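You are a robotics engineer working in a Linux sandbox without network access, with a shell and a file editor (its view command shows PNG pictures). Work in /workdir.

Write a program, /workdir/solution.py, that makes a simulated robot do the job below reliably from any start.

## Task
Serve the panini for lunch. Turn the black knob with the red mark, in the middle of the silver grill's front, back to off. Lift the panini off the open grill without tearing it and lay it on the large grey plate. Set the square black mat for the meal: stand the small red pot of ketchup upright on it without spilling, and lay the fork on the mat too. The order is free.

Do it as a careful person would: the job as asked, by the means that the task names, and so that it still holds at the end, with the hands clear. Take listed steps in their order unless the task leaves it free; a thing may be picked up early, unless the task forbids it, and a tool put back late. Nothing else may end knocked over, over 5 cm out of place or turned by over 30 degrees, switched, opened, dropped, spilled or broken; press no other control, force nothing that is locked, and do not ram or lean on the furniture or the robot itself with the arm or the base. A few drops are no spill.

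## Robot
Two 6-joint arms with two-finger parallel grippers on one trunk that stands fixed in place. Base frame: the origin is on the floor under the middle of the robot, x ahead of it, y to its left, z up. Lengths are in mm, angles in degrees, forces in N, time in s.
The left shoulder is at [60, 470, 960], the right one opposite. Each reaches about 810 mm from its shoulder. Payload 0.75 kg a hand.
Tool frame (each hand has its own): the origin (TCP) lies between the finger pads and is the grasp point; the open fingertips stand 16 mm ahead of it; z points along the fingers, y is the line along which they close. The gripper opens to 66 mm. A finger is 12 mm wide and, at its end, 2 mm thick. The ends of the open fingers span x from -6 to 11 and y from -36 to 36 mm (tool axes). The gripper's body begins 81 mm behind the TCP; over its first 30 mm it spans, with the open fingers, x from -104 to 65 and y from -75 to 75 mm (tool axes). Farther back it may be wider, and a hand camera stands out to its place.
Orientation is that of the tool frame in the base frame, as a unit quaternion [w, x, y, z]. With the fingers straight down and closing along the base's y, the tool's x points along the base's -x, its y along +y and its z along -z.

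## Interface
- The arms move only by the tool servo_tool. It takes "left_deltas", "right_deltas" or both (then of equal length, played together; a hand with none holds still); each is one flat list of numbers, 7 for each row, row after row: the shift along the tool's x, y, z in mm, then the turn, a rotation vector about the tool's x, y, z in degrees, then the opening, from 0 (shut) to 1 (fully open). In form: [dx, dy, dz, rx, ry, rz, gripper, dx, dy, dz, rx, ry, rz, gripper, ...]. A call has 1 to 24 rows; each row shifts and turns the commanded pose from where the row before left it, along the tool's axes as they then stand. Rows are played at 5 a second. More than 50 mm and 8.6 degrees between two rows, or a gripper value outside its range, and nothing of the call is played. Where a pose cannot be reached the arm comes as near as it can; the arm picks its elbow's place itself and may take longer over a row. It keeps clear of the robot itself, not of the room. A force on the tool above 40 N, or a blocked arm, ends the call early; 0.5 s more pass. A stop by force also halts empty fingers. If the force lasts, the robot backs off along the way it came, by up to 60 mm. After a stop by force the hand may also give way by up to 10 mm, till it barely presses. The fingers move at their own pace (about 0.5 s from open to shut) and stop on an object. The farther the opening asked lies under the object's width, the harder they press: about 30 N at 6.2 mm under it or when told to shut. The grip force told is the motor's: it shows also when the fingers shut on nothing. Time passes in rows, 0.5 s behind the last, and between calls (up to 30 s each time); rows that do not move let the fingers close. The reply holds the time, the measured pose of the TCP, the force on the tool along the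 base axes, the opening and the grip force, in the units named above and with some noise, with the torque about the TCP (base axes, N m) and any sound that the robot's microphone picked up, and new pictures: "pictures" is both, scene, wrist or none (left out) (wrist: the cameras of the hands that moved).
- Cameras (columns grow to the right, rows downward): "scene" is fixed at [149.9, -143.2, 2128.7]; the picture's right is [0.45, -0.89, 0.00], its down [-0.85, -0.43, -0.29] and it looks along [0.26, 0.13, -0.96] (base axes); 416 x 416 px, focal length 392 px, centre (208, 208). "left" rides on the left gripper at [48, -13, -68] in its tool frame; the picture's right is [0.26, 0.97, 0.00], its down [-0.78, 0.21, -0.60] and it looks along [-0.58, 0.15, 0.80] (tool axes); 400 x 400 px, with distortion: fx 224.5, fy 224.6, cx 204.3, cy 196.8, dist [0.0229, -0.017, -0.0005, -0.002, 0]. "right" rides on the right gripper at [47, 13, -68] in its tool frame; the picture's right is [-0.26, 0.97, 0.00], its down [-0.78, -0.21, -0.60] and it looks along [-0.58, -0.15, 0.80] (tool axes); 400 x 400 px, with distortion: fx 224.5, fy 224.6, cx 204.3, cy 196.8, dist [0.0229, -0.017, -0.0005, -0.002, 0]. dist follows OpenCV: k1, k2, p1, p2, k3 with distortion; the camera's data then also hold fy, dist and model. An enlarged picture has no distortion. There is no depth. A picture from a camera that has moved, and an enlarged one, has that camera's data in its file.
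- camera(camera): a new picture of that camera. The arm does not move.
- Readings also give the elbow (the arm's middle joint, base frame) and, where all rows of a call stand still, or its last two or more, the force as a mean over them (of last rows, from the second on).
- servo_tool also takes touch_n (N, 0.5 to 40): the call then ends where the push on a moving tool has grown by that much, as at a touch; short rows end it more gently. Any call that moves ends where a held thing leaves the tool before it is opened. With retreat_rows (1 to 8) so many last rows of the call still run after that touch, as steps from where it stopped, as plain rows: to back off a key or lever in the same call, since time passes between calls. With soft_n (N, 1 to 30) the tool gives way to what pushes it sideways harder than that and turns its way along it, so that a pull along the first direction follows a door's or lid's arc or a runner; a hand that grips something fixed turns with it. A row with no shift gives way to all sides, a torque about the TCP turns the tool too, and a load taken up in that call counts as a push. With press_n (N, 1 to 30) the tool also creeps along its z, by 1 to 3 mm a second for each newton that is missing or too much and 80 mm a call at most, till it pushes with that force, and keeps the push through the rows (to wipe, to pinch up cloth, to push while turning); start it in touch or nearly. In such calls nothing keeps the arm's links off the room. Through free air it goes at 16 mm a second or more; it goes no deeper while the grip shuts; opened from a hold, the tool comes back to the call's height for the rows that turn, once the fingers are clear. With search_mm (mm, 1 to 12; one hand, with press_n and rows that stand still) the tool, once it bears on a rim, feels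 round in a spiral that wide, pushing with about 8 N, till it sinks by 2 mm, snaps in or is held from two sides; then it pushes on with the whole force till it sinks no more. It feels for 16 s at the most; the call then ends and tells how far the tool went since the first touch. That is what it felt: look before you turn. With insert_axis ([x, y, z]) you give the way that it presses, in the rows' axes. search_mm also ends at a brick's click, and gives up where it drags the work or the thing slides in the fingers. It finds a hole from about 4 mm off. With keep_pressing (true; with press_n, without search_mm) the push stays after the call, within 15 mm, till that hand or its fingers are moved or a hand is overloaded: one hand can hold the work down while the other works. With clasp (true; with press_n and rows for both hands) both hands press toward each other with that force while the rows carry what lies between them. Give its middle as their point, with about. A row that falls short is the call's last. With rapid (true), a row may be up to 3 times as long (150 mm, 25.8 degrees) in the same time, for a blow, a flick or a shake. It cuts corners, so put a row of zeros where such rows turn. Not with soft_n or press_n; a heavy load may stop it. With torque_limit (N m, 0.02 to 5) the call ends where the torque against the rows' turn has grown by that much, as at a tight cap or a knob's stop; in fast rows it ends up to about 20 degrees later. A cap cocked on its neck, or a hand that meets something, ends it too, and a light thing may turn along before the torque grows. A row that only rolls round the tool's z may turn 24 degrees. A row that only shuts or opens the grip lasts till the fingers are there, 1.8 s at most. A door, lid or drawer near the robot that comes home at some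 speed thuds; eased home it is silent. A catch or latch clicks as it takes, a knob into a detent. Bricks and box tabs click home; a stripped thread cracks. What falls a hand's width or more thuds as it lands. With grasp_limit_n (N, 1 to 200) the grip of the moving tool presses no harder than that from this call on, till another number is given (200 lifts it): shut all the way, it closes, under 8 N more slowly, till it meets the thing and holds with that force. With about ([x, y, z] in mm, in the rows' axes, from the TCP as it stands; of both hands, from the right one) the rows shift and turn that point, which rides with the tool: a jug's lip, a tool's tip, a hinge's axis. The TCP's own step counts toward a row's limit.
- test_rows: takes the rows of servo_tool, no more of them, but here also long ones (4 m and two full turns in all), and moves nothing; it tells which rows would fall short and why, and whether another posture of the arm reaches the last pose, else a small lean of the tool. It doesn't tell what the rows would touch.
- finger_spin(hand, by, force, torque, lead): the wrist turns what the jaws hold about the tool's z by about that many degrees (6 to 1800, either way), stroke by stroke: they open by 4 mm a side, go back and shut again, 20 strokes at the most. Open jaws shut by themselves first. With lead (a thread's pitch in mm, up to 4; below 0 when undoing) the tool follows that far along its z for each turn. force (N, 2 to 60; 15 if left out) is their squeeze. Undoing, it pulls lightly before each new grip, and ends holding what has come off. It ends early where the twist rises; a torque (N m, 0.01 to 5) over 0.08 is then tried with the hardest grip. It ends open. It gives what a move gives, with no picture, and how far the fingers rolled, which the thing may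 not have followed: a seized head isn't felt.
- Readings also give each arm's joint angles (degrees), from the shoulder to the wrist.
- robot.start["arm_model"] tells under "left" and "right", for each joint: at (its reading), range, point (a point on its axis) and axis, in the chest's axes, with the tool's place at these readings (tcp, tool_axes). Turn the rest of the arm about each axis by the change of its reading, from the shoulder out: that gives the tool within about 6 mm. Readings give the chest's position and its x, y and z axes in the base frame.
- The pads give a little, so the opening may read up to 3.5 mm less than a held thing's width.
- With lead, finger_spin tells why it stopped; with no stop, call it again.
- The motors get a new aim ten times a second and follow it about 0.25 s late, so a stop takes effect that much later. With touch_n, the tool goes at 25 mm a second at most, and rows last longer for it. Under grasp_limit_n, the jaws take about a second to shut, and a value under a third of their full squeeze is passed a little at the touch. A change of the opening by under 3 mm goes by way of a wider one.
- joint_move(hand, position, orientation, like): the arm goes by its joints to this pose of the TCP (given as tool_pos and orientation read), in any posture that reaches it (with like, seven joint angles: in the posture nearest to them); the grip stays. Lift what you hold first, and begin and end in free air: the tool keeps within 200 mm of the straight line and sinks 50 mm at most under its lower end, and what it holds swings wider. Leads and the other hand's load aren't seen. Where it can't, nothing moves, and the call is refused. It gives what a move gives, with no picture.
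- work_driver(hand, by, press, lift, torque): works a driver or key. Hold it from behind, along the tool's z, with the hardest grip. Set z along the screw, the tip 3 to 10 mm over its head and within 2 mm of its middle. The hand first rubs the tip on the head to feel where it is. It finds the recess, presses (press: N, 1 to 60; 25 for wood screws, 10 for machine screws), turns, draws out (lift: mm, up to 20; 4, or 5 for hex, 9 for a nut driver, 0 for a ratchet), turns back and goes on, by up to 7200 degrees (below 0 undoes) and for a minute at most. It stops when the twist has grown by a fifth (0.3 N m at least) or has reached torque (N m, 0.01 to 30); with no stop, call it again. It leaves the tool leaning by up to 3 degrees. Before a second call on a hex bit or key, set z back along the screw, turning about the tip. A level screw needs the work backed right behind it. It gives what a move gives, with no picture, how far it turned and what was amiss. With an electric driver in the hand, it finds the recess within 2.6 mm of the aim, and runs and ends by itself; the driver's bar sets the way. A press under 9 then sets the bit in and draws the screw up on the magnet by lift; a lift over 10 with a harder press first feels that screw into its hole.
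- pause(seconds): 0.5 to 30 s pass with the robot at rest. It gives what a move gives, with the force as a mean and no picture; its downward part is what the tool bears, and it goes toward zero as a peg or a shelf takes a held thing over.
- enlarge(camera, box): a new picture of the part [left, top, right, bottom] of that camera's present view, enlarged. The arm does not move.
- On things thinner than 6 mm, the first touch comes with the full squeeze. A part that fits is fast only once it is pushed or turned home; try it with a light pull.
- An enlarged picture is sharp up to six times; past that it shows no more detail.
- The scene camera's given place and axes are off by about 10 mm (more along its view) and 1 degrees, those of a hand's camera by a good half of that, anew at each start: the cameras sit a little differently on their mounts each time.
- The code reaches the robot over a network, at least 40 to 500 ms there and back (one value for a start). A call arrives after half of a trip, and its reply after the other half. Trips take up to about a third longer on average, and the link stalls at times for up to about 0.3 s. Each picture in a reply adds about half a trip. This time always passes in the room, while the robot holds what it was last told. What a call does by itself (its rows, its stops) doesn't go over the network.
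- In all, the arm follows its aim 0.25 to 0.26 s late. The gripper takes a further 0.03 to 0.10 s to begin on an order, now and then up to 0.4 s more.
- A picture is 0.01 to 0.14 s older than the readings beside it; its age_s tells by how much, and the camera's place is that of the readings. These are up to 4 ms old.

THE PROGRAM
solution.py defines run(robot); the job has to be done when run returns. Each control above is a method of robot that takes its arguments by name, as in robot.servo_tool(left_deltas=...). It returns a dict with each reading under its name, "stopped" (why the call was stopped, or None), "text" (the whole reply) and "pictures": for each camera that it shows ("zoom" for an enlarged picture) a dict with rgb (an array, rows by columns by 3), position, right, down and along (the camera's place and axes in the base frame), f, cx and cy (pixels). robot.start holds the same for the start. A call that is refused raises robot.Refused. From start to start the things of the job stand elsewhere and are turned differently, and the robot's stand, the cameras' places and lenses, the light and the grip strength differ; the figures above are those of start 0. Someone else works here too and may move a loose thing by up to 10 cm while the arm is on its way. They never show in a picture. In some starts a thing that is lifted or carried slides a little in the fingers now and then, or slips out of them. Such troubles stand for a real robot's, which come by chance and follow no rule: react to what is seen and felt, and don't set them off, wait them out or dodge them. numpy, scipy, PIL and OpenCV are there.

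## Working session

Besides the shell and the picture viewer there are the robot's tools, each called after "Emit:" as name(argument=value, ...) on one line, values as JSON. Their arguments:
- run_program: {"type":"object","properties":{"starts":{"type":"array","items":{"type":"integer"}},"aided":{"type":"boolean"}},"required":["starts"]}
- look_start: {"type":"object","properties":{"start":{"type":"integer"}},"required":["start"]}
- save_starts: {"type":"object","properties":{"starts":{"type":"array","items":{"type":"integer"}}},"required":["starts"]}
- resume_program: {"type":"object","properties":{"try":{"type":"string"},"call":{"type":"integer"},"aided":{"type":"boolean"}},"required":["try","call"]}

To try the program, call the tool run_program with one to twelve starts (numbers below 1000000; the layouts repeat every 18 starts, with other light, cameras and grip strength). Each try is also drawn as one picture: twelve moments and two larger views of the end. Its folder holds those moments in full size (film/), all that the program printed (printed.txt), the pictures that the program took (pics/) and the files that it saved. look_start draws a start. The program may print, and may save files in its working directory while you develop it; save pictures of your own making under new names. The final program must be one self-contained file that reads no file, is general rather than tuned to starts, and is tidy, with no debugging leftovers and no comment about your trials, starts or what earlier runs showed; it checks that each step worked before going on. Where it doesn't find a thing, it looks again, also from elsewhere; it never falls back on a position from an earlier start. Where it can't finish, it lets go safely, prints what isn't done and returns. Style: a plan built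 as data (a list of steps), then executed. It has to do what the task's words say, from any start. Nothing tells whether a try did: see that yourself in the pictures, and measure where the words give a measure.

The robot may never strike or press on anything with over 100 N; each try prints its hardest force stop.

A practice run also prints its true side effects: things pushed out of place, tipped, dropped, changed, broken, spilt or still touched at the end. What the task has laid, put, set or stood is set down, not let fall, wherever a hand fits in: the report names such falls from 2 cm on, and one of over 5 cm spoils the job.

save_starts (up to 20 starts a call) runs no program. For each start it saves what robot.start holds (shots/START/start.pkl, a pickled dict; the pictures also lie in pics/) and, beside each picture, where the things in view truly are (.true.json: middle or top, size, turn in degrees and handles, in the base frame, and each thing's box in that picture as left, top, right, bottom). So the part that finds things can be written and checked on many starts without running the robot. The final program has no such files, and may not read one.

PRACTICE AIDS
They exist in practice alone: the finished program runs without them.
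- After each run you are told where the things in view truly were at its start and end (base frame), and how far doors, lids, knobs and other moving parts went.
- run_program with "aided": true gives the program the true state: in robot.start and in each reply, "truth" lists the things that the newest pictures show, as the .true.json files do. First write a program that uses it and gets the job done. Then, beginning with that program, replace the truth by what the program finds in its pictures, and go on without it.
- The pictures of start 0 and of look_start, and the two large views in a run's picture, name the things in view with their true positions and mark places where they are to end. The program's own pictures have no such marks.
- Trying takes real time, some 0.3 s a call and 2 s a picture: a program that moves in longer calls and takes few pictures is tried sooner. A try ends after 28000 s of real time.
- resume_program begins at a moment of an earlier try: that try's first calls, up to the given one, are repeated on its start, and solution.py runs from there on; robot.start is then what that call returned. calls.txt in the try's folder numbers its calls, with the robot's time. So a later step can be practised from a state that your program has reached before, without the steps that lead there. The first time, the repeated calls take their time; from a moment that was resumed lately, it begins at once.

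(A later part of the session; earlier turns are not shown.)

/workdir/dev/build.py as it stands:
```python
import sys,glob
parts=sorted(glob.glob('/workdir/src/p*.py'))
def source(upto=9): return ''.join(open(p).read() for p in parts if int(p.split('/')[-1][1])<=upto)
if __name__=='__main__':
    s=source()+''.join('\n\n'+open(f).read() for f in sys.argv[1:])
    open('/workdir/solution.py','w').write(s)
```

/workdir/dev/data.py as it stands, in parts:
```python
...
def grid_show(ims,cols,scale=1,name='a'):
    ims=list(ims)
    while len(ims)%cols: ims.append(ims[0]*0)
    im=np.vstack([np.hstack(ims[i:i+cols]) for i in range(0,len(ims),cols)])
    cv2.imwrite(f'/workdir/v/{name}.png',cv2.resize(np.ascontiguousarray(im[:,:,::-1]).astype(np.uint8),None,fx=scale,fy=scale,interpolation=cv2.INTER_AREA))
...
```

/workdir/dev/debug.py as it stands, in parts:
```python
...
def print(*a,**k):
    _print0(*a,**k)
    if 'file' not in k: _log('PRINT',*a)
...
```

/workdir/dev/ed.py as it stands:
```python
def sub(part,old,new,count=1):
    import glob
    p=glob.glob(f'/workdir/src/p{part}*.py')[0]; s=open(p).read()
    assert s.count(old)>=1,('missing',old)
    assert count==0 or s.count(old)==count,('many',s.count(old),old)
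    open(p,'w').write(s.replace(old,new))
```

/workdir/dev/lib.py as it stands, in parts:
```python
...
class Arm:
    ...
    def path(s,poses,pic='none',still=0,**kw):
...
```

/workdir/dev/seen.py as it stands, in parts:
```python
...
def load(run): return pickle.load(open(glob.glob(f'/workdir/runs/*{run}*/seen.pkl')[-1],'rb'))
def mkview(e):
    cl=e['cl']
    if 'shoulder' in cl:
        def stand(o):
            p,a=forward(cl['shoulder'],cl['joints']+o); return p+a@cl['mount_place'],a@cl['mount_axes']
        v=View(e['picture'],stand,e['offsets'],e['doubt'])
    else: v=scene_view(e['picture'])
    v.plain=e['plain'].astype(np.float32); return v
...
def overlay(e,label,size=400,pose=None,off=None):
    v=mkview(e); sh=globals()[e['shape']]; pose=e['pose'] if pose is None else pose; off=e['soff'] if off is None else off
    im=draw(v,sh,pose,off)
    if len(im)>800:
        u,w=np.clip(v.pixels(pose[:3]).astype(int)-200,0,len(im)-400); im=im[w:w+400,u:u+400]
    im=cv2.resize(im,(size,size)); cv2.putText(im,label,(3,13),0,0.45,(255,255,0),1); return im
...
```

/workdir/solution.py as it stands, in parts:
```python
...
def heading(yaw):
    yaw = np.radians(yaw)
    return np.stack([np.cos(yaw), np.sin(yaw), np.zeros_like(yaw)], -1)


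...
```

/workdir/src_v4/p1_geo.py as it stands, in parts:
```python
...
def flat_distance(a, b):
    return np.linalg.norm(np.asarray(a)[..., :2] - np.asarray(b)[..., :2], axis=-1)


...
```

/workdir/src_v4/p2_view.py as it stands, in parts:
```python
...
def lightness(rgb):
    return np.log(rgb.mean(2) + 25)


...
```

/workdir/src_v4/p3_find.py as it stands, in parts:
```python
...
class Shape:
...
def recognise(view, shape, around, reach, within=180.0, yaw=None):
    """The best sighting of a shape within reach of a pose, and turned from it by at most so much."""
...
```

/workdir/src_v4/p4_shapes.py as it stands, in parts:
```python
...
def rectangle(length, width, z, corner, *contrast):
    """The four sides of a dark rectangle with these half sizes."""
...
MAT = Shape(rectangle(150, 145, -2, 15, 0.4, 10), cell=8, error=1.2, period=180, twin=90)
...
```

```bash
cd /workdir; python dev/seen.py 036_start99 4 15 47 48 49 64 65 66; grep -v SEE runs/036_start99/log.txt | sed -n 40,90p | cut -c1-170
```

```text
 82 131.3 r serve_panini:1001 [ 404. -131. 1012.   14.   35.  -90.] off [-0.9 -0.7 -2.3] w 31.7/0 g 4.6 F [1. 3. 6.] 
 84 132.7 r serve_panini:1001 [ 404. -131. 1012.   14.   35.  -90.] off [-1.2 -1.  -2.8] w 31.7/0 g 5.0 F [-1.  0.  6.] 
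 85 134.8 r serve_panini:1002 [ 404. -131.  957.   14.   35.  -90.] off [-1.4  2.3  1.9] w 31.7/0 g 4.9 F [-1.  2.  7.] 
 86 136.8 r serve_panini:1006 [ 413. -129.  971.   14.   35.  -90.] off [-0.5  1.6 -1.4] w 65.6/66 g 0.8 F [-0.  2. -8.] 
 87 139.3 r serve_panini:1008 [ 355. -143.  985.   14.   35.  -90.] off [ 0.2 -0.9 -3.7] w 65.6/66 g 0.1 F [ 8. 14. -5.] 
 88 140.9 r serve_panini:1009 [ 346. -146. 1055.   14.   35.  -90.] off [ 0.   1.4 -1.4] w 65.6/66 g 0.1 F [  1.  -0. -10.] 
 90 149.3 r park:651 [ 200. -680. 1190.  -50.   90.    0.] off [ 0.2  0.8 -1.2] w 65.6/66 g 0.0 F [ -5.   8. -14.] 
101 162.3 l put_on_mat:1163 [ 409.  297. 1160.  -26.   70.    0.] off [-1.7 -0.4 -2.2] w 65.9/66 g 0.1 F [-12.   6. -12.] 
105 167.4 l close_in:1118 [ 368.  495. 1093.    5.   70.    0.] off [ 0.7 -0.4 -0.1] w 65.9/66 g 0.1 F [13. -0.  9.] 
108 172.2 l close_in:1125 [ 464.  450. 1032.   44.   75.    0.] off [-1.3  0.1  3.5] w 65.9/66 g 0.1 F [3. 0. 7.] 
111 175.4 l close_in:1125 [487. 465. 977.  44.  75.   0.] off [-0.2  0.7  3.4] w 65.9/66 g 0.1 F [ 4. -1.  7.] 
114 178.9 l put_on_mat:1170 [525. 506. 965.  43.  75.   0.] off [-2.  -0.4  2. ] w 44.4/44 g 0.0 F [-17.  -0.  -3.] 
115 180.8 l put_on_mat:1171 [533. 513. 926.  43.  75.   0.] off [-0.1 -0.5  1.8] w 44.4/44 g 0.0 F [4. 0. 7.] 
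116 181.8 l put_on_mat:1175 [533. 513. 929.  43.  75.   0.] off [-1.1  0.4 -1.2] w 44.4/44 g 0.0 F [ -3.  -0. -10.] 
117 183.4 l put_on_mat:1176 [533. 513. 929.  43.  75.   0.] off [-0.8  0.9 -0.3] w 6.9/0 g 30.9 F [ 3. -1. -1.] 
121 187.0 l carry:1150 [533. 513. 960.  43.  75.   0.] off [-0.9  0.7 -1. ] w 6.9/0 g 31.3 F [ -3.  -1. -10.] 
123 189.0 l carry:1150 [539. 484. 960.  36.  75.   0.] off [0.3 0.6 0.5] w 6.9/0 g 31.2 F [-18.   2.  -4.] 
125 191.1 l carry:1150 [545. 455. 960.  30.  75.   0.] off [-0.4 -0.6  1. ] w 6.9/0 g 30.7 F [-18.   2.  -4.] 
127 193.1 l carry:1150 [551. 426. 960.  24.  75.   0.] off [0.7 0.2 0.3] w 6.9/0 g 31.0 F [-21.   4.  -6.] 
129 195.1 l carry:1150 [557. 397. 960.  17.  75.   0.] off [-1.9  0.8 -0.3] w 6.9/0 g 31.2 F [-19.   4.  -4.] 
131 197.1 l carry:1150 [563. 368. 960.  11.  75.   0.] off [-0.5  0.6  1. ] w 6.9/0 g 30.9 F [-21.   6.  -6.] 
133 199.2 l carry:1150 [569. 339. 960.   4.  75.   0.] off [-0.3  0.6  0.7] w 6.9/0 g 31.0 F [-21.   7.  -6.] 
135 201.2 l carry:1150 [575. 310. 960.  -2.  75.   0.] off [-0.7 -0.2  0.6] w 6.9/0 g 30.8 F [-22.   8.  -7.] 
137 203.4 l put_on_mat:1183 [575. 310. 934.  -2.  75.   0.] off [-0.4 -0.7  1.3] w 6.9/0 g 30.9 F [ 4. -2.  8.] 
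138 204.8 l put_on_mat:1184 [575. 310. 934.  -2.  75.   0.] off [-0.8  0.2 -1.8] w 24.9/25 g 0.0 F [ 6. -3.  7.] 
139 206.4 l put_on_mat:1185 [563. 310. 978.  -2.  75.   0.] off [-0.9 -1.2 -2. ] w 24.9/25 g 0.0 F [ -2.   2. -10.] 
140 207.5 l put_on_mat:1186 [ 563.  310. 1028.   -2.   75.    0.] off [ 0.4 -2.6 -0.6] w 24.9/25 g 0.1 F [ -3.  -0. -10.] 
141 211.5 l park:651 [ 200.  680. 1190.   50.   90.    0.] off [ 3.7 -1.  -0.8] w 63.6/66 g 0.0 F [ -6.  -9. -15.] 
152 225.1 l close_in:1118 [ 218.  294. 1093.  -48.   70.    0.] off [0.1 2.1 3.2] w 63.6/66 g 0.1 F [ 1. -0.  9.] 
155 228.3 l close_in:1125 [ 226.  248. 1054.  -60.   70.    0.] off [-0.   1.7 -1.2] w 63.6/66 g 0.1 F [ 2. -1.  7.] 
158 231.1 l close_in:1125 [ 243.  220. 1001.  -60.   70.    0.] off [-1.3  3.5 -0.3] w 63.6/66 g 0.0 F [2. 1. 7.] 
161 233.9 l put_on_mat:1170 [260. 194. 991. -60.  70.   0.] off [-0.3  1.7 -0.9] w 35.5/36 g 0.0 F [-7. 10. -2.] 
162 235.6 l put_on_mat:1171 [267. 182. 953. -60.  70.   0.] off [-0.9  0.1  0.2] w 35.5/36 g 0.0 F [ 3. -1.  8.] 
163 237.0 l put_on_mat:1176 [267. 182. 953. -60.  70.   0.] off [-0.8 -0.1 -0.4] w 4.9/0 g 31.3 F [ 0. -3. 11.] 
167 240.5 l carry:1150 [267. 182. 987. -60.  70.   0.] off [-1.4  1.1 -3.8] w 4.8/0 g 30.6 F [ -1.  -2. -13.] 
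168 240.5    SINK 3
170 242.6 l carry:1150 [294. 180. 987. -60.  70.   0.] off [ 0.3  1.7 -1.5] w 4.8/0 g 30.7 F [-10.  10.  -9.] 
171 242.6    SINK 3
173 244.8 l carry:1150 [320. 179. 987. -61.  70.   0.] off [-0.5  1.3 -2.4] w 4.8/0 g 30.7 F [-12.  11.  -8.] 
174 244.8    SINK 3
176 247.0 l carry:1150 [347. 177. 987. -61.  70.   0.] off [-1.4  1.3 -2.6] w 4.8/0 g 31.5 F [-12.   9.  -8.] 
177 247.0    SINK 2
179 249.1 l carry:1150 [374. 175. 987. -61.  70.   0.] off [-0.1  1.4 -2.1] w 4.8/0 g 30.8 F [-14.  10.  -8.] 
180 249.1    SINK 3
182 251.2 l carry:1150 [401. 173. 987. -61.  70.   0.] off [-0.7  1.4 -2.5] w 4.8/0 g 30.8 F [-14.  10.  -8.] 
183 251.2    SINK 4
185 253.4 l carry:1150 [427. 171. 987. -62.  70.   0.] off [-1.   1.5 -2.3] w 4.8/0 g 31.2 F [-16.  11.  -8.] 
186 253.4    SINK 4
188 255.5 l carry:1150 [454. 170. 987. -62.  70.   0.] off [-0.6  0.9 -2. ] w 4.8/0 g 31.4 F [-18.  11.  -8.] 
189 255.5    SINK 5
191 257.7 l carry:1150 [481. 168. 987. -62.  70.   0.] off [ 0.1  1.1 -2. ] w 4.8/0 g 31.0 F [-18.  10.  -8.] 
```

View /workdir/v/a.png

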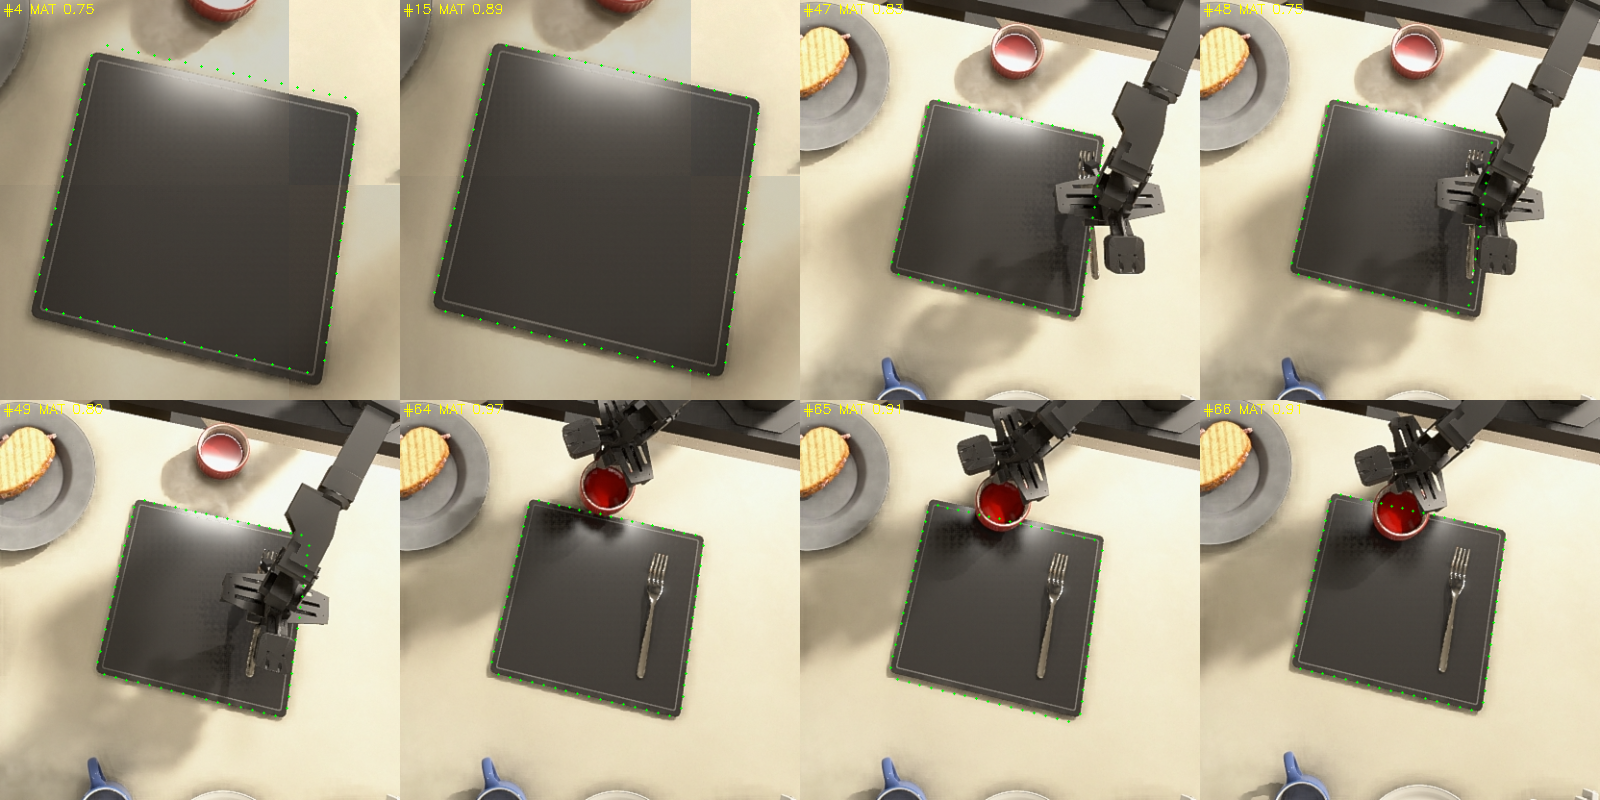

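```bash
cd /workdir; ls runs | sed 's/_.*//' | uniq -c | tail -12; cat dev/ed.py; cat > /tmp/mat_eval.py <<'EOF'
import sys; sys.path.insert(0,'/workdir/dev')
from seen import *
import multiprocessing as mp
cv2.setNumThreads(1)
def opened(k):
    def m(rgb): return cv2.morphologyEx(lightness(rgb), cv2.MORPH_OPEN, np.ones((k,k)))
    return m
def mat_shape(measure,step=0.4,span=10,cell=8,error=1.2):
    ed=rectangle(150,145,-2,15,step,span)
    for e in ed: e.measure=measure
    return Shape(ed,cell=cell,error=error,period=180,twin=90)
V={'now':MAT,'open3':mat_shape(opened(3)),'open5':mat_shape(opened(5)),'step.8':mat_shape(lightness,step=0.8),'o3s.8':mat_shape(opened(3),step=0.8),'o5s.7':mat_shape(opened(5),step=0.7)}
def one(fn):
    out={k:[] for k in V}
    for e in pickle.load(open(fn,'rb')):
        if e['shape']=='MAT' and 'shoulder' not in e['cl']:
            v=mkview(e)
            for k,sh in V.items():
                s=recognise(v,sh,e['around'],e['reach'],*e['a'],**e['k'])
                eye=v.stand(v.offsets)[0]; sight=s.pose[:3]-v.stand(s.offsets)[0]
                out[k].append(np.r_[eye+sight*(916-eye[2])/sight[2],s.support])
    return fn.split('/')[-2],{k:np.array(x) for k,x in out.items()}
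if __name__=='__main__':
    fns=[f for r in sys.argv[1:] for f in sorted(glob.glob(f'/workdir/runs/{r}_*/seen.pkl'))]
    R=mp.Pool().map(one,fns)
    pickle.dump(R,open('/tmp/mat_eval.pkl','wb'))
    print(' '*14,*['%-14s'%k for k in V])
    for name,o in R:
        if not len(o['now']): continue
        print('%-14s'%name,*['%5.1f %.2f    '%(flat_distance(x[x[:,3]>0.4],np.median(x[:,:3],0)).max(),x[:,3].min()) for x in o.values()])
EOF
nproc; time python /tmp/mat_eval.py 030 033 035 036
```

```text
      1 025
      1 026
      8 027
     12 028
     12 029
     12 030
     12 031
      2 032
     12 033
      8 034
      4 035
      8 036
def sub(part,old,new,count=1):
    import glob
    p=glob.glob(f'/workdir/src/p{part}*.py')[0]; s=open(p).read()
    assert s.count(old)>=1,('missing',old)
    assert count==0 or s.count(old)==count,('many',s.count(old),old)
    open(p,'w').write(s.replace(old,new))
2
               now            open3          open5          step.8         o3s.8          o5s.7         
030_start105     0.5 0.91       0.5 0.91       0.5 0.91       0.5 0.91       0.5 0.91       0.5 0.89    
030_start106     7.7 0.77       0.4 0.77       0.4 0.78       6.4 0.69       7.4 0.69       7.3 0.69    
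030_start89      0.3 0.80       0.3 0.81       0.3 0.81       0.3 0.80       0.3 0.80       0.3 0.80    
030_start90      0.3 0.83       0.3 0.84       0.4 0.84       0.4 0.83       0.4 0.83       0.5 0.84    
030_start91      5.9 0.83       0.4 0.83       0.4 0.83       0.4 0.83       0.4 0.81       0.4 0.81    
030_start92      0.4 0.92       0.5 0.91       0.4 0.89       0.4 0.91       0.5 0.89       0.4 0.88    
030_start93      0.8 0.91       0.2 0.88       0.2 0.89       0.2 0.84       0.3 0.84       0.3 0.86    
030_start94      0.3 0.88       0.4 0.86       0.4 0.86       0.4 0.84       0.5 0.83       0.5 0.83    
030_start95      0.6 0.88       0.3 0.86       0.3 0.86       0.3 0.88       0.3 0.86       0.3 0.86    
030_start96      0.3 0.86       0.3 0.83       0.3 0.84       0.3 0.86       0.3 0.83       0.3 0.84    
030_start97      0.4 0.91       0.4 0.91       0.4 0.92       0.4 0.91       0.4 0.91       0.4 0.92    
030_start98      0.4 0.88       0.5 0.86       0.5 0.86       0.4 0.88       0.5 0.86       0.5 0.84    
033_start101     0.7 0.91       0.7 0.91       0.7 0.92       0.7 0.89       0.7 0.89       0.7 0.92    
033_start102     0.4 0.84       0.4 0.84       0.4 0.83       0.4 0.84       0.4 0.83       0.4 0.83    
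033_start68    227.9 0.64     227.9 0.69     227.9 0.69     227.9 0.64     227.9 0.59     227.9 0.66    
033_start7001    0.6 0.89       0.6 0.88       0.6 0.88       0.5 0.84       0.6 0.86       0.6 0.88    
033_start7002    0.3 0.86       0.3 0.86       0.4 0.86       0.3 0.86       0.3 0.84       0.3 0.86    
033_start7003    6.2 0.88       4.2 0.88       0.6 0.83       6.2 0.84       4.2 0.84       4.2 0.84    
033_start7004    0.5 0.92       0.5 0.91       0.5 0.91       0.5 0.91       0.5 0.91       0.5 0.91    
033_start7005    0.4 0.88       0.3 0.88       0.3 0.88       0.3 0.88       0.3 0.88       0.3 0.88    
033_start7006    0.5 0.88       0.4 0.88       0.5 0.81       0.4 0.84       0.5 0.81       0.5 0.81    
033_start7007    0.9 0.91       0.8 0.89       0.7 0.89       0.9 0.89       0.9 0.89       0.6 0.89    
033_start7008    0.5 0.84       0.5 0.84       0.5 0.84       0.5 0.83       0.5 0.83       0.5 0.83    
033_start80      0.4 0.88       0.4 0.88       0.4 0.88       0.4 0.88       0.4 0.88       0.4 0.88    
035_start105     2.5 0.84       2.5 0.84       2.5 0.84       2.5 0.84       2.5 0.84       2.5 0.84    
035_start62      3.2 0.86       3.3 0.84       3.2 0.83       3.3 0.84       3.3 0.84       3.2 0.83    
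035_start68     10.5 0.91      10.5 0.88      10.5 0.88      10.5 0.88      10.5 0.88      10.5 0.88    
035_start88     11.1 0.78       6.6 0.80       0.2 0.91       7.1 0.75       6.8 0.75       6.7 0.75    
036_start100     0.5 0.84       0.4 0.83       0.4 0.83       0.8 0.83       0.4 0.81       0.4 0.81    
036_start104     0.7 0.88       0.6 0.84       0.5 0.83       0.7 0.83       0.6 0.84       0.5 0.84    
036_start62      0.5 0.83       9.3 0.80       0.3 0.80       0.4 0.81       0.5 0.80       0.4 0.80    
036_start68      0.4 0.86       0.5 0.86       0.5 0.86       0.4 0.86       0.5 0.86       0.5 0.86    
036_start76      0.5 0.88       0.5 0.84       0.5 0.84       0.5 0.86       0.5 0.83       0.5 0.84    
036_start77      0.7 0.89       0.4 0.88       0.4 0.86       0.7 0.88       0.4 0.86       0.4 0.84    
036_start88      0.2 0.84       0.2 0.84       0.2 0.84       7.0 0.75       6.8 0.75       6.9 0.75    
036_start99     10.2 0.75       7.9 0.73       7.7 0.73       8.2 0.73       7.7 0.73       7.8 0.72    
real	5m12.850s
user	9m18.219s
sys	0m6.156s
```

```bash
cd /workdir; cat > /tmp/mat_eval2.py <<'EOF'
import sys; sys.path.insert(0,'/tmp')
from mat_eval import *
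def one2(fn):
    out=[]
    for e in pickle.load(open(fn,'rb')):
        if e['shape']=='MAT' and 'shoulder' in e['cl']:
            v=mkview(e)
            a,b=(recognise(v,V[k],e['around'],e['reach'],*e['a'],**e['k']) for k in ('now','open5'))
            out.append('%s sup %.2f %.2f  d %s  doffs %.2f'%(fn.split('/')[-2],a.support,b.support,(b.pose-a.pose)[[0,1,3]],np.abs(a.offsets-b.offsets).max()))
    return out
if __name__=='__main__':
    fns=[f for r in sys.argv[1:] for f in sorted(glob.glob(f'/workdir/runs/{r}_*/seen.pkl'))]
    for o in mp.Pool().map(one2,fns):
        for l in o: print(l)
EOF
time python /tmp/mat_eval2.py 029 030 033 036
```

```text
029_start77 sup 0.98 0.98  d [0.4 0.9 0.3]  doffs 0.24
029_start78 sup 1.00 1.00  d [ 0.3 -0.1  0. ]  doffs 0.06
029_start79 sup 0.97 0.97  d [ 0.1 -0.1  0. ]  doffs 0.02
029_start80 sup 1.00 1.00  d [-0.5 -0.8 -0.2]  doffs 0.15
029_start81 sup 0.98 1.00  d [-17.7  -2.8   0.8]  doffs 1.28
029_start82 sup 1.00 1.00  d [ 0.3 -0.1 -0. ]  doffs 0.04
029_start83 sup 1.00 1.00  d [-19.4   2.3   0. ]  doffs 1.96
029_start84 sup 1.00 1.00  d [ 0.3 -0.1 -0. ]  doffs 0.06
029_start85 sup 0.98 0.98  d [ 0.2 -0.1  0. ]  doffs 0.04
029_start86 sup 1.00 1.00  d [ 0.2 -0.   0. ]  doffs 0.03
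029_start87 sup 1.00 1.00  d [ 0.2 -0.1 -0. ]  doffs 0.02
029_start87 sup 1.00 1.00  d [0.1 0.  0. ]  doffs 0.01
029_start88 sup 1.00 1.00  d [0.5 0.  0.1]  doffs 0.06
030_start105 sup 1.00 1.00  d [ 0. -0.  0.]  doffs 0.01
030_start105 sup 0.84 0.98  d [-1.3 -8.8  0.6]  doffs 0.71
030_start106 sup 1.00 1.00  d [0.4 0.3 0.1]  doffs 0.15
030_start89 sup 1.00 1.00  d [ 0.2 -0.1  0. ]  doffs 0.04
030_start90 sup 1.00 1.00  d [ 0.1 -0.   0. ]  doffs 0.01
030_start91 sup 0.97 0.97  d [ 0.1  0.  -0. ]  doffs 0.02
030_start92 sup 1.00 1.00  d [ 0.3 -0.2 -0. ]  doffs 0.07
030_start93 sup 0.81 1.00  d [ 6.8 11.8 -3.2]  doffs 1.94
030_start94 sup 1.00 1.00  d [0.5 0.1 0. ]  doffs 0.05
030_start95 sup 1.00 1.00  d [ 0.3 -0.1  0. ]  doffs 0.05
030_start96 sup 0.96 0.96  d [ 0.2 -0.1  0. ]  doffs 0.03
030_start97 sup 1.00 1.00  d [0.4 0.  0.1]  doffs 0.05
030_start98 sup 1.00 1.00  d [ 0.2 -0.1 -0. ]  doffs 0.04
033_start101 sup 0.98 0.86  d [ 1.5 -0.7 -0.1]  doffs 0.18
033_start102 sup 0.98 0.98  d [ 0.2 -0.  -0. ]  doffs 0.03
033_start68 sup 1.00 1.00  d [ 0.1 -0.1  0. ]  doffs 0.03
033_start7001 sup 1.00 1.00  d [ 0.2 -0.1  0. ]  doffs 0.04
033_start7002 sup 1.00 1.00  d [ 0.2  0.  -0. ]  doffs 0.02
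033_start7003 sup 1.00 1.00  d [-0.3 -0.3 -0. ]  doffs 0.04
033_start7004 sup 1.00 1.00  d [ 0.  0. -0.]  doffs 0.02
033_start7005 sup 1.00 1.00  d [ 0.1 -0.  -0. ]  doffs 0.01
033_start7006 sup 0.98 0.98  d [ 0.3 -0.2  0. ]  doffs 0.08
033_start7007 sup 1.00 1.00  d [ 0.2 -0.  -0. ]  doffs 0.03
033_start7008 sup 1.00 1.00  d [ 0.3 -0.1 -0. ]  doffs 0.05
033_start80 sup 1.00 1.00  d [-0. -0.  0.]  doffs 0.01
036_start100 sup 1.00 1.00  d [ 0.2 -0.1 -0. ]  doffs 0.03
036_start104 sup 1.00 1.00  d [-0.  -0.5 -0.1]  doffs 0.10
036_start62 sup 1.00 1.00  d [-0.1 -0.4 -0.1]  doffs 0.07
036_start68 sup 1.00 1.00  d [ 0. -0.  0.]  doffs 0.02
036_start76 sup 1.00 1.00  d [ 0.1  0.1 -0. ]  doffs 0.03
036_start77 sup 1.00 0.98  d [-17.1  -4.9   0.7]  doffs 1.20
036_start88 sup 1.00 1.00  d [ 0.3 -0.2  0. ]  doffs 0.06
036_start99 sup 1.00 1.00  d [ 0.1 -0.   0. ]  doffs 0.02
real	0m6.609s
user	0m6.070s
sys	0m3.833s
```

```bash
cd /workdir; ls runs/029_start81; cat > /tmp/mat_eval3.py <<'EOF'
import sys; sys.path.insert(0,'/tmp')
from mat_eval import *
ims=[[],[]]
for r in ['029_start81','029_start83','036_start77','030_start93']:
    S=load(r)
    e=[e for e in S if e['shape']=='MAT' and 'shoulder' in e['cl']][0]
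    sc=[e for e in S if e['shape']=='MAT'][0]
    v=mkview(e)
    for i,k in enumerate(('now','open5')):
        s=recognise(v,V[k],e['around'],e['reach'],*e['a'],**e['k'])
        print(r,k,s.pose[:4],s.offsets,'scene',sc['pose'][:4])
        ims[i].append(overlay(e,r+' '+k,pose=s.pose,off=s.offsets))
grid_show(ims[0]+ims[1],4)
EOF
python /tmp/mat_eval3.py
```

```text
calls.txt
film
film.png
log.txt
pics
printed.txt
seen.pkl
solution.py
029_start81 now [576.6 226.7 916.1 -92.6] [ 0.5 -0.   0.4 -1.6 -0.5 -0.9] scene [555.8 205.  916.  -90.8]
029_start81 open5 [558.9 224.  916.  -91.8] [ 1.   0.2  0.  -2.9  0.6 -1.8] scene [555.8 205.  916.  -90.8]
029_start83 now [621.6 218.1 916.3  86.3] [-1.1  0.3  0.7  3.1 -0.2  1.9] scene [616.2 236.4 916.   90.2]
029_start83 open5 [602.2 220.5 916.1  86.3] [-0.9  0.6 -0.1  2.6  1.7  1.5] scene [616.2 236.4 916.   90.2]
036_start77 now [627.2 272.7 916.3   8. ] [-1.2 -0.1  0.8  3.4 -1.3  1.9] scene [622.9 251.3 916.1   8.4]
036_start77 open5 [610.1 267.8 916.2   8.6] [-0.8  0.1  0.4  2.2 -0.3  1.2] scene [622.9 251.3 916.1   8.4]
030_start93 now [575.3 162.4 915.9   5.6] [-0.5  0.4 -0.5  1.5  1.7  0.9] scene [575.2 189.6 916.1   3.7]
030_start93 open5 [582.1 174.2 916.1   2.4] [-1.2  0.3  0.2  3.4  0.7  2.1] scene [575.2 189.6 916.1   3.7]
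```

View /workdir/v/a.png

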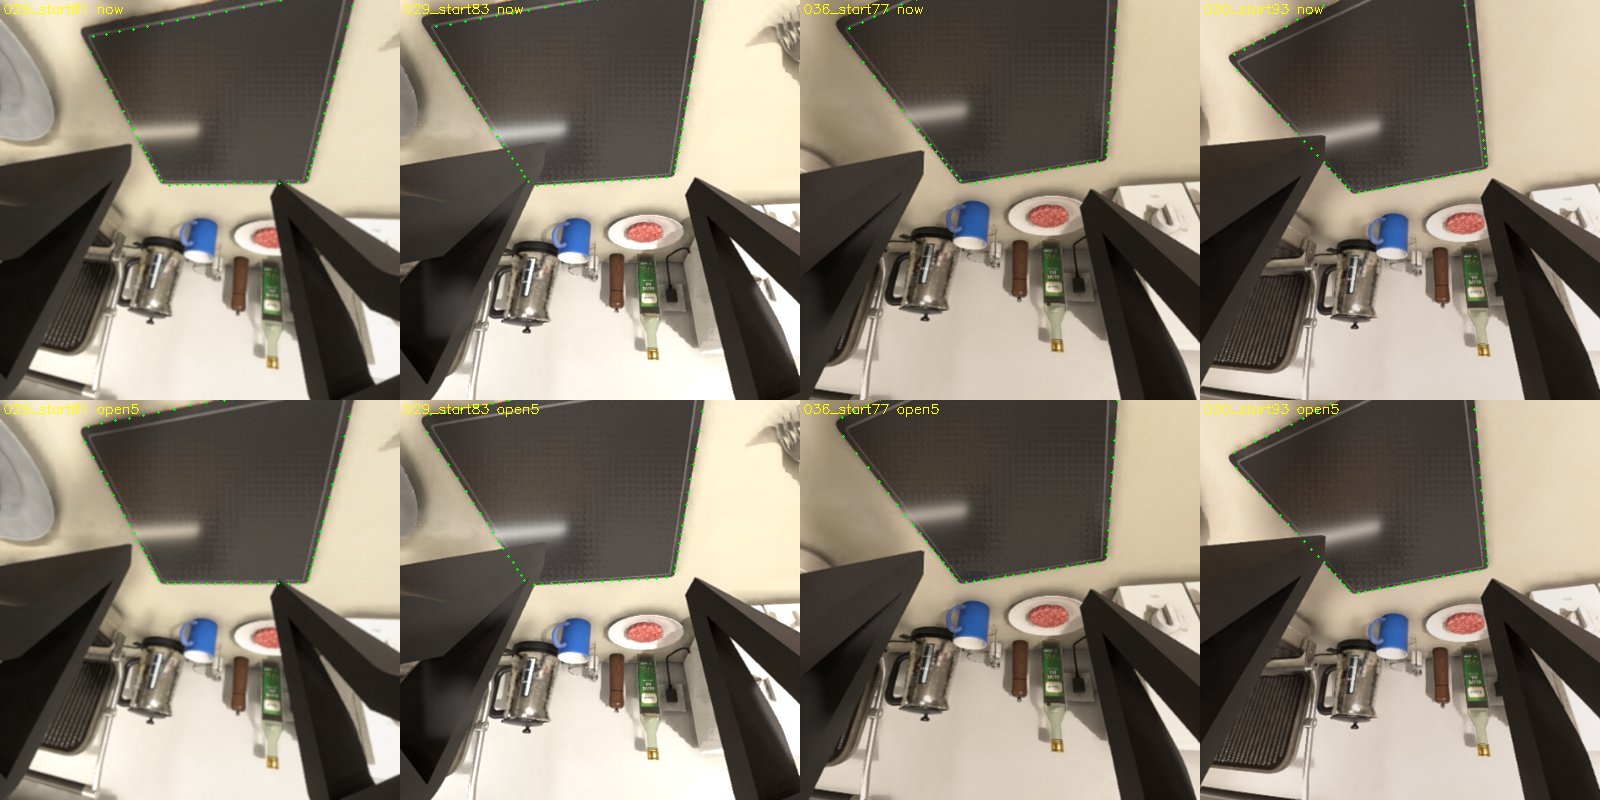

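```bash
cd /workdir; cat > /tmp/e.py <<'EOF'
import sys; sys.path.insert(0,'/workdir/dev')
from ed import sub
sub(2,'''def redness(rgb):''','''def broad_lightness(rgb):
    """Without thin light lines, like the seam that runs round the mat."""
    return cv2.morphologyEx(lightness(rgb), cv2.MORPH_OPEN, np.ones((5, 5)))


def redness(rgb):''')
sub(4,"heading(yaw), lightness, *contrast, count=16)","heading(yaw), *contrast, count=16)")
sub(4,"rectangle(119.5, 159, -4, 40, 0.3, 7)","rectangle(119.5, 159, -4, 40, lightness, 0.3, 7)")
sub(4,"rectangle(150, 145, -2, 15, 0.4, 10)","rectangle(150, 145, -2, 15, broad_lightness, 0.4, 10)")
EOF
python /tmp/e.py; python dev/build.py dev/debug.py; awk 'length>120' solution.py | head -5; python -c "import solution"; cat dev/sumlog.py
```

```text
            if out.get('sound') or 'sound' in out.get('text','').lower(): _log('SOUND',out.get('sound'),[l for l in out['text'].split('\n') if 'sound' in l.lower()])
    f=[x for x in traceback.extract_stack() if x.name not in skip and not x.name.startswith('_')][-1]; return f'{f.name}:{f.lineno}'
    _log(self.side[0],_caller(('follow','attempt','move','travel','overlook','set_grip')),np.round(poses[-1]),'off',self.place-poses[-1][:3],'w %.1f/%.0f g %.1f'%(self.opening,grips[-1]*66,rp[self.side+'_grasp_force']),'F',np.round(rp[self.side+'_ft_force']),r or '')
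    _log('   SEE#%d'%len(_SEEN),name,'scene' if 'dist' not in view.picture else 'hand','%.2f'%s.support,s.pose[:4],'from',np.round(around[:4]),'offs',s.offsets,'%.1fs'%(time.time()-t))
    _SEEN.append(dict(picture=view.picture,plain=view.plain>0,cl=cl,offsets=view.offsets,doubt=view.doubt,shape=name,around=np.array(around),reach=reach,a=a,k=k,pose=s.pose.copy(),support=s.support,soff=s.offsets,call=_N[0]))
import sys,glob,re
for d in sorted(glob.glob(f'/workdir/runs/{sys.argv[1]}_*'),key=lambda s:int(s.split('start')[1])):
    L=open(d+'/log.txt').read().split('\n'); out=[]
    prev=0
    for l in L:
        if 'KNOB' in l: out.append('K%s'%round(float(l.split()[-1])))
        elif m:=re.search(r'(\w+):\d+ \[.*off \[(.*?)\] w ([\d.]+)/(\d+)',l):
            shut=m[4]=='0'
            if shut and not prev: out.append('%s:%s'%(m[1][:1],m[3]))
            if not shut and prev and abs(float(lastw)-float(firstw))>1.5: out[-1]+='>'+lastw
            if shut and not prev: firstw=m[3]
            if m[1]=='draw_forward' and m[4]=='33' and 'draw' not in last: out.append('d')
            prev=shut; lastw=m[3]; last=m[1]
        elif m:=re.search(r'SEE#(\d+) (\w+) (\w+) ([\d.]+)',l):
            if not(m[2]=="PANINI" and float(m[4])<0.4) and float(m[4])<(0.6 if m[3]=='hand' else 0.7): out.append('[#%s %s %s %s]'%(m[1],m[2][:7],m[3][0],m[4]))
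        elif 'SINK' in l:
            v=int(l.split()[-1])
            if out[-1].startswith('sink'): out[-1]='sink%d'%max(v,int(out[-1][4:]))
            else: out.append('sink%d'%v)
        elif 'STOP' in l: out.append('STOP@'+l.split()[0])
        elif 'SOUND' in l: out.append('SOUND@'+l.split()[0]+l[15:60])
        elif 'PRINT' in l and 'served' not in l: out.append('!'+l.split(':',1)[1][:45]+'!')
    print(d.split('start')[1],' '.join(out))
```

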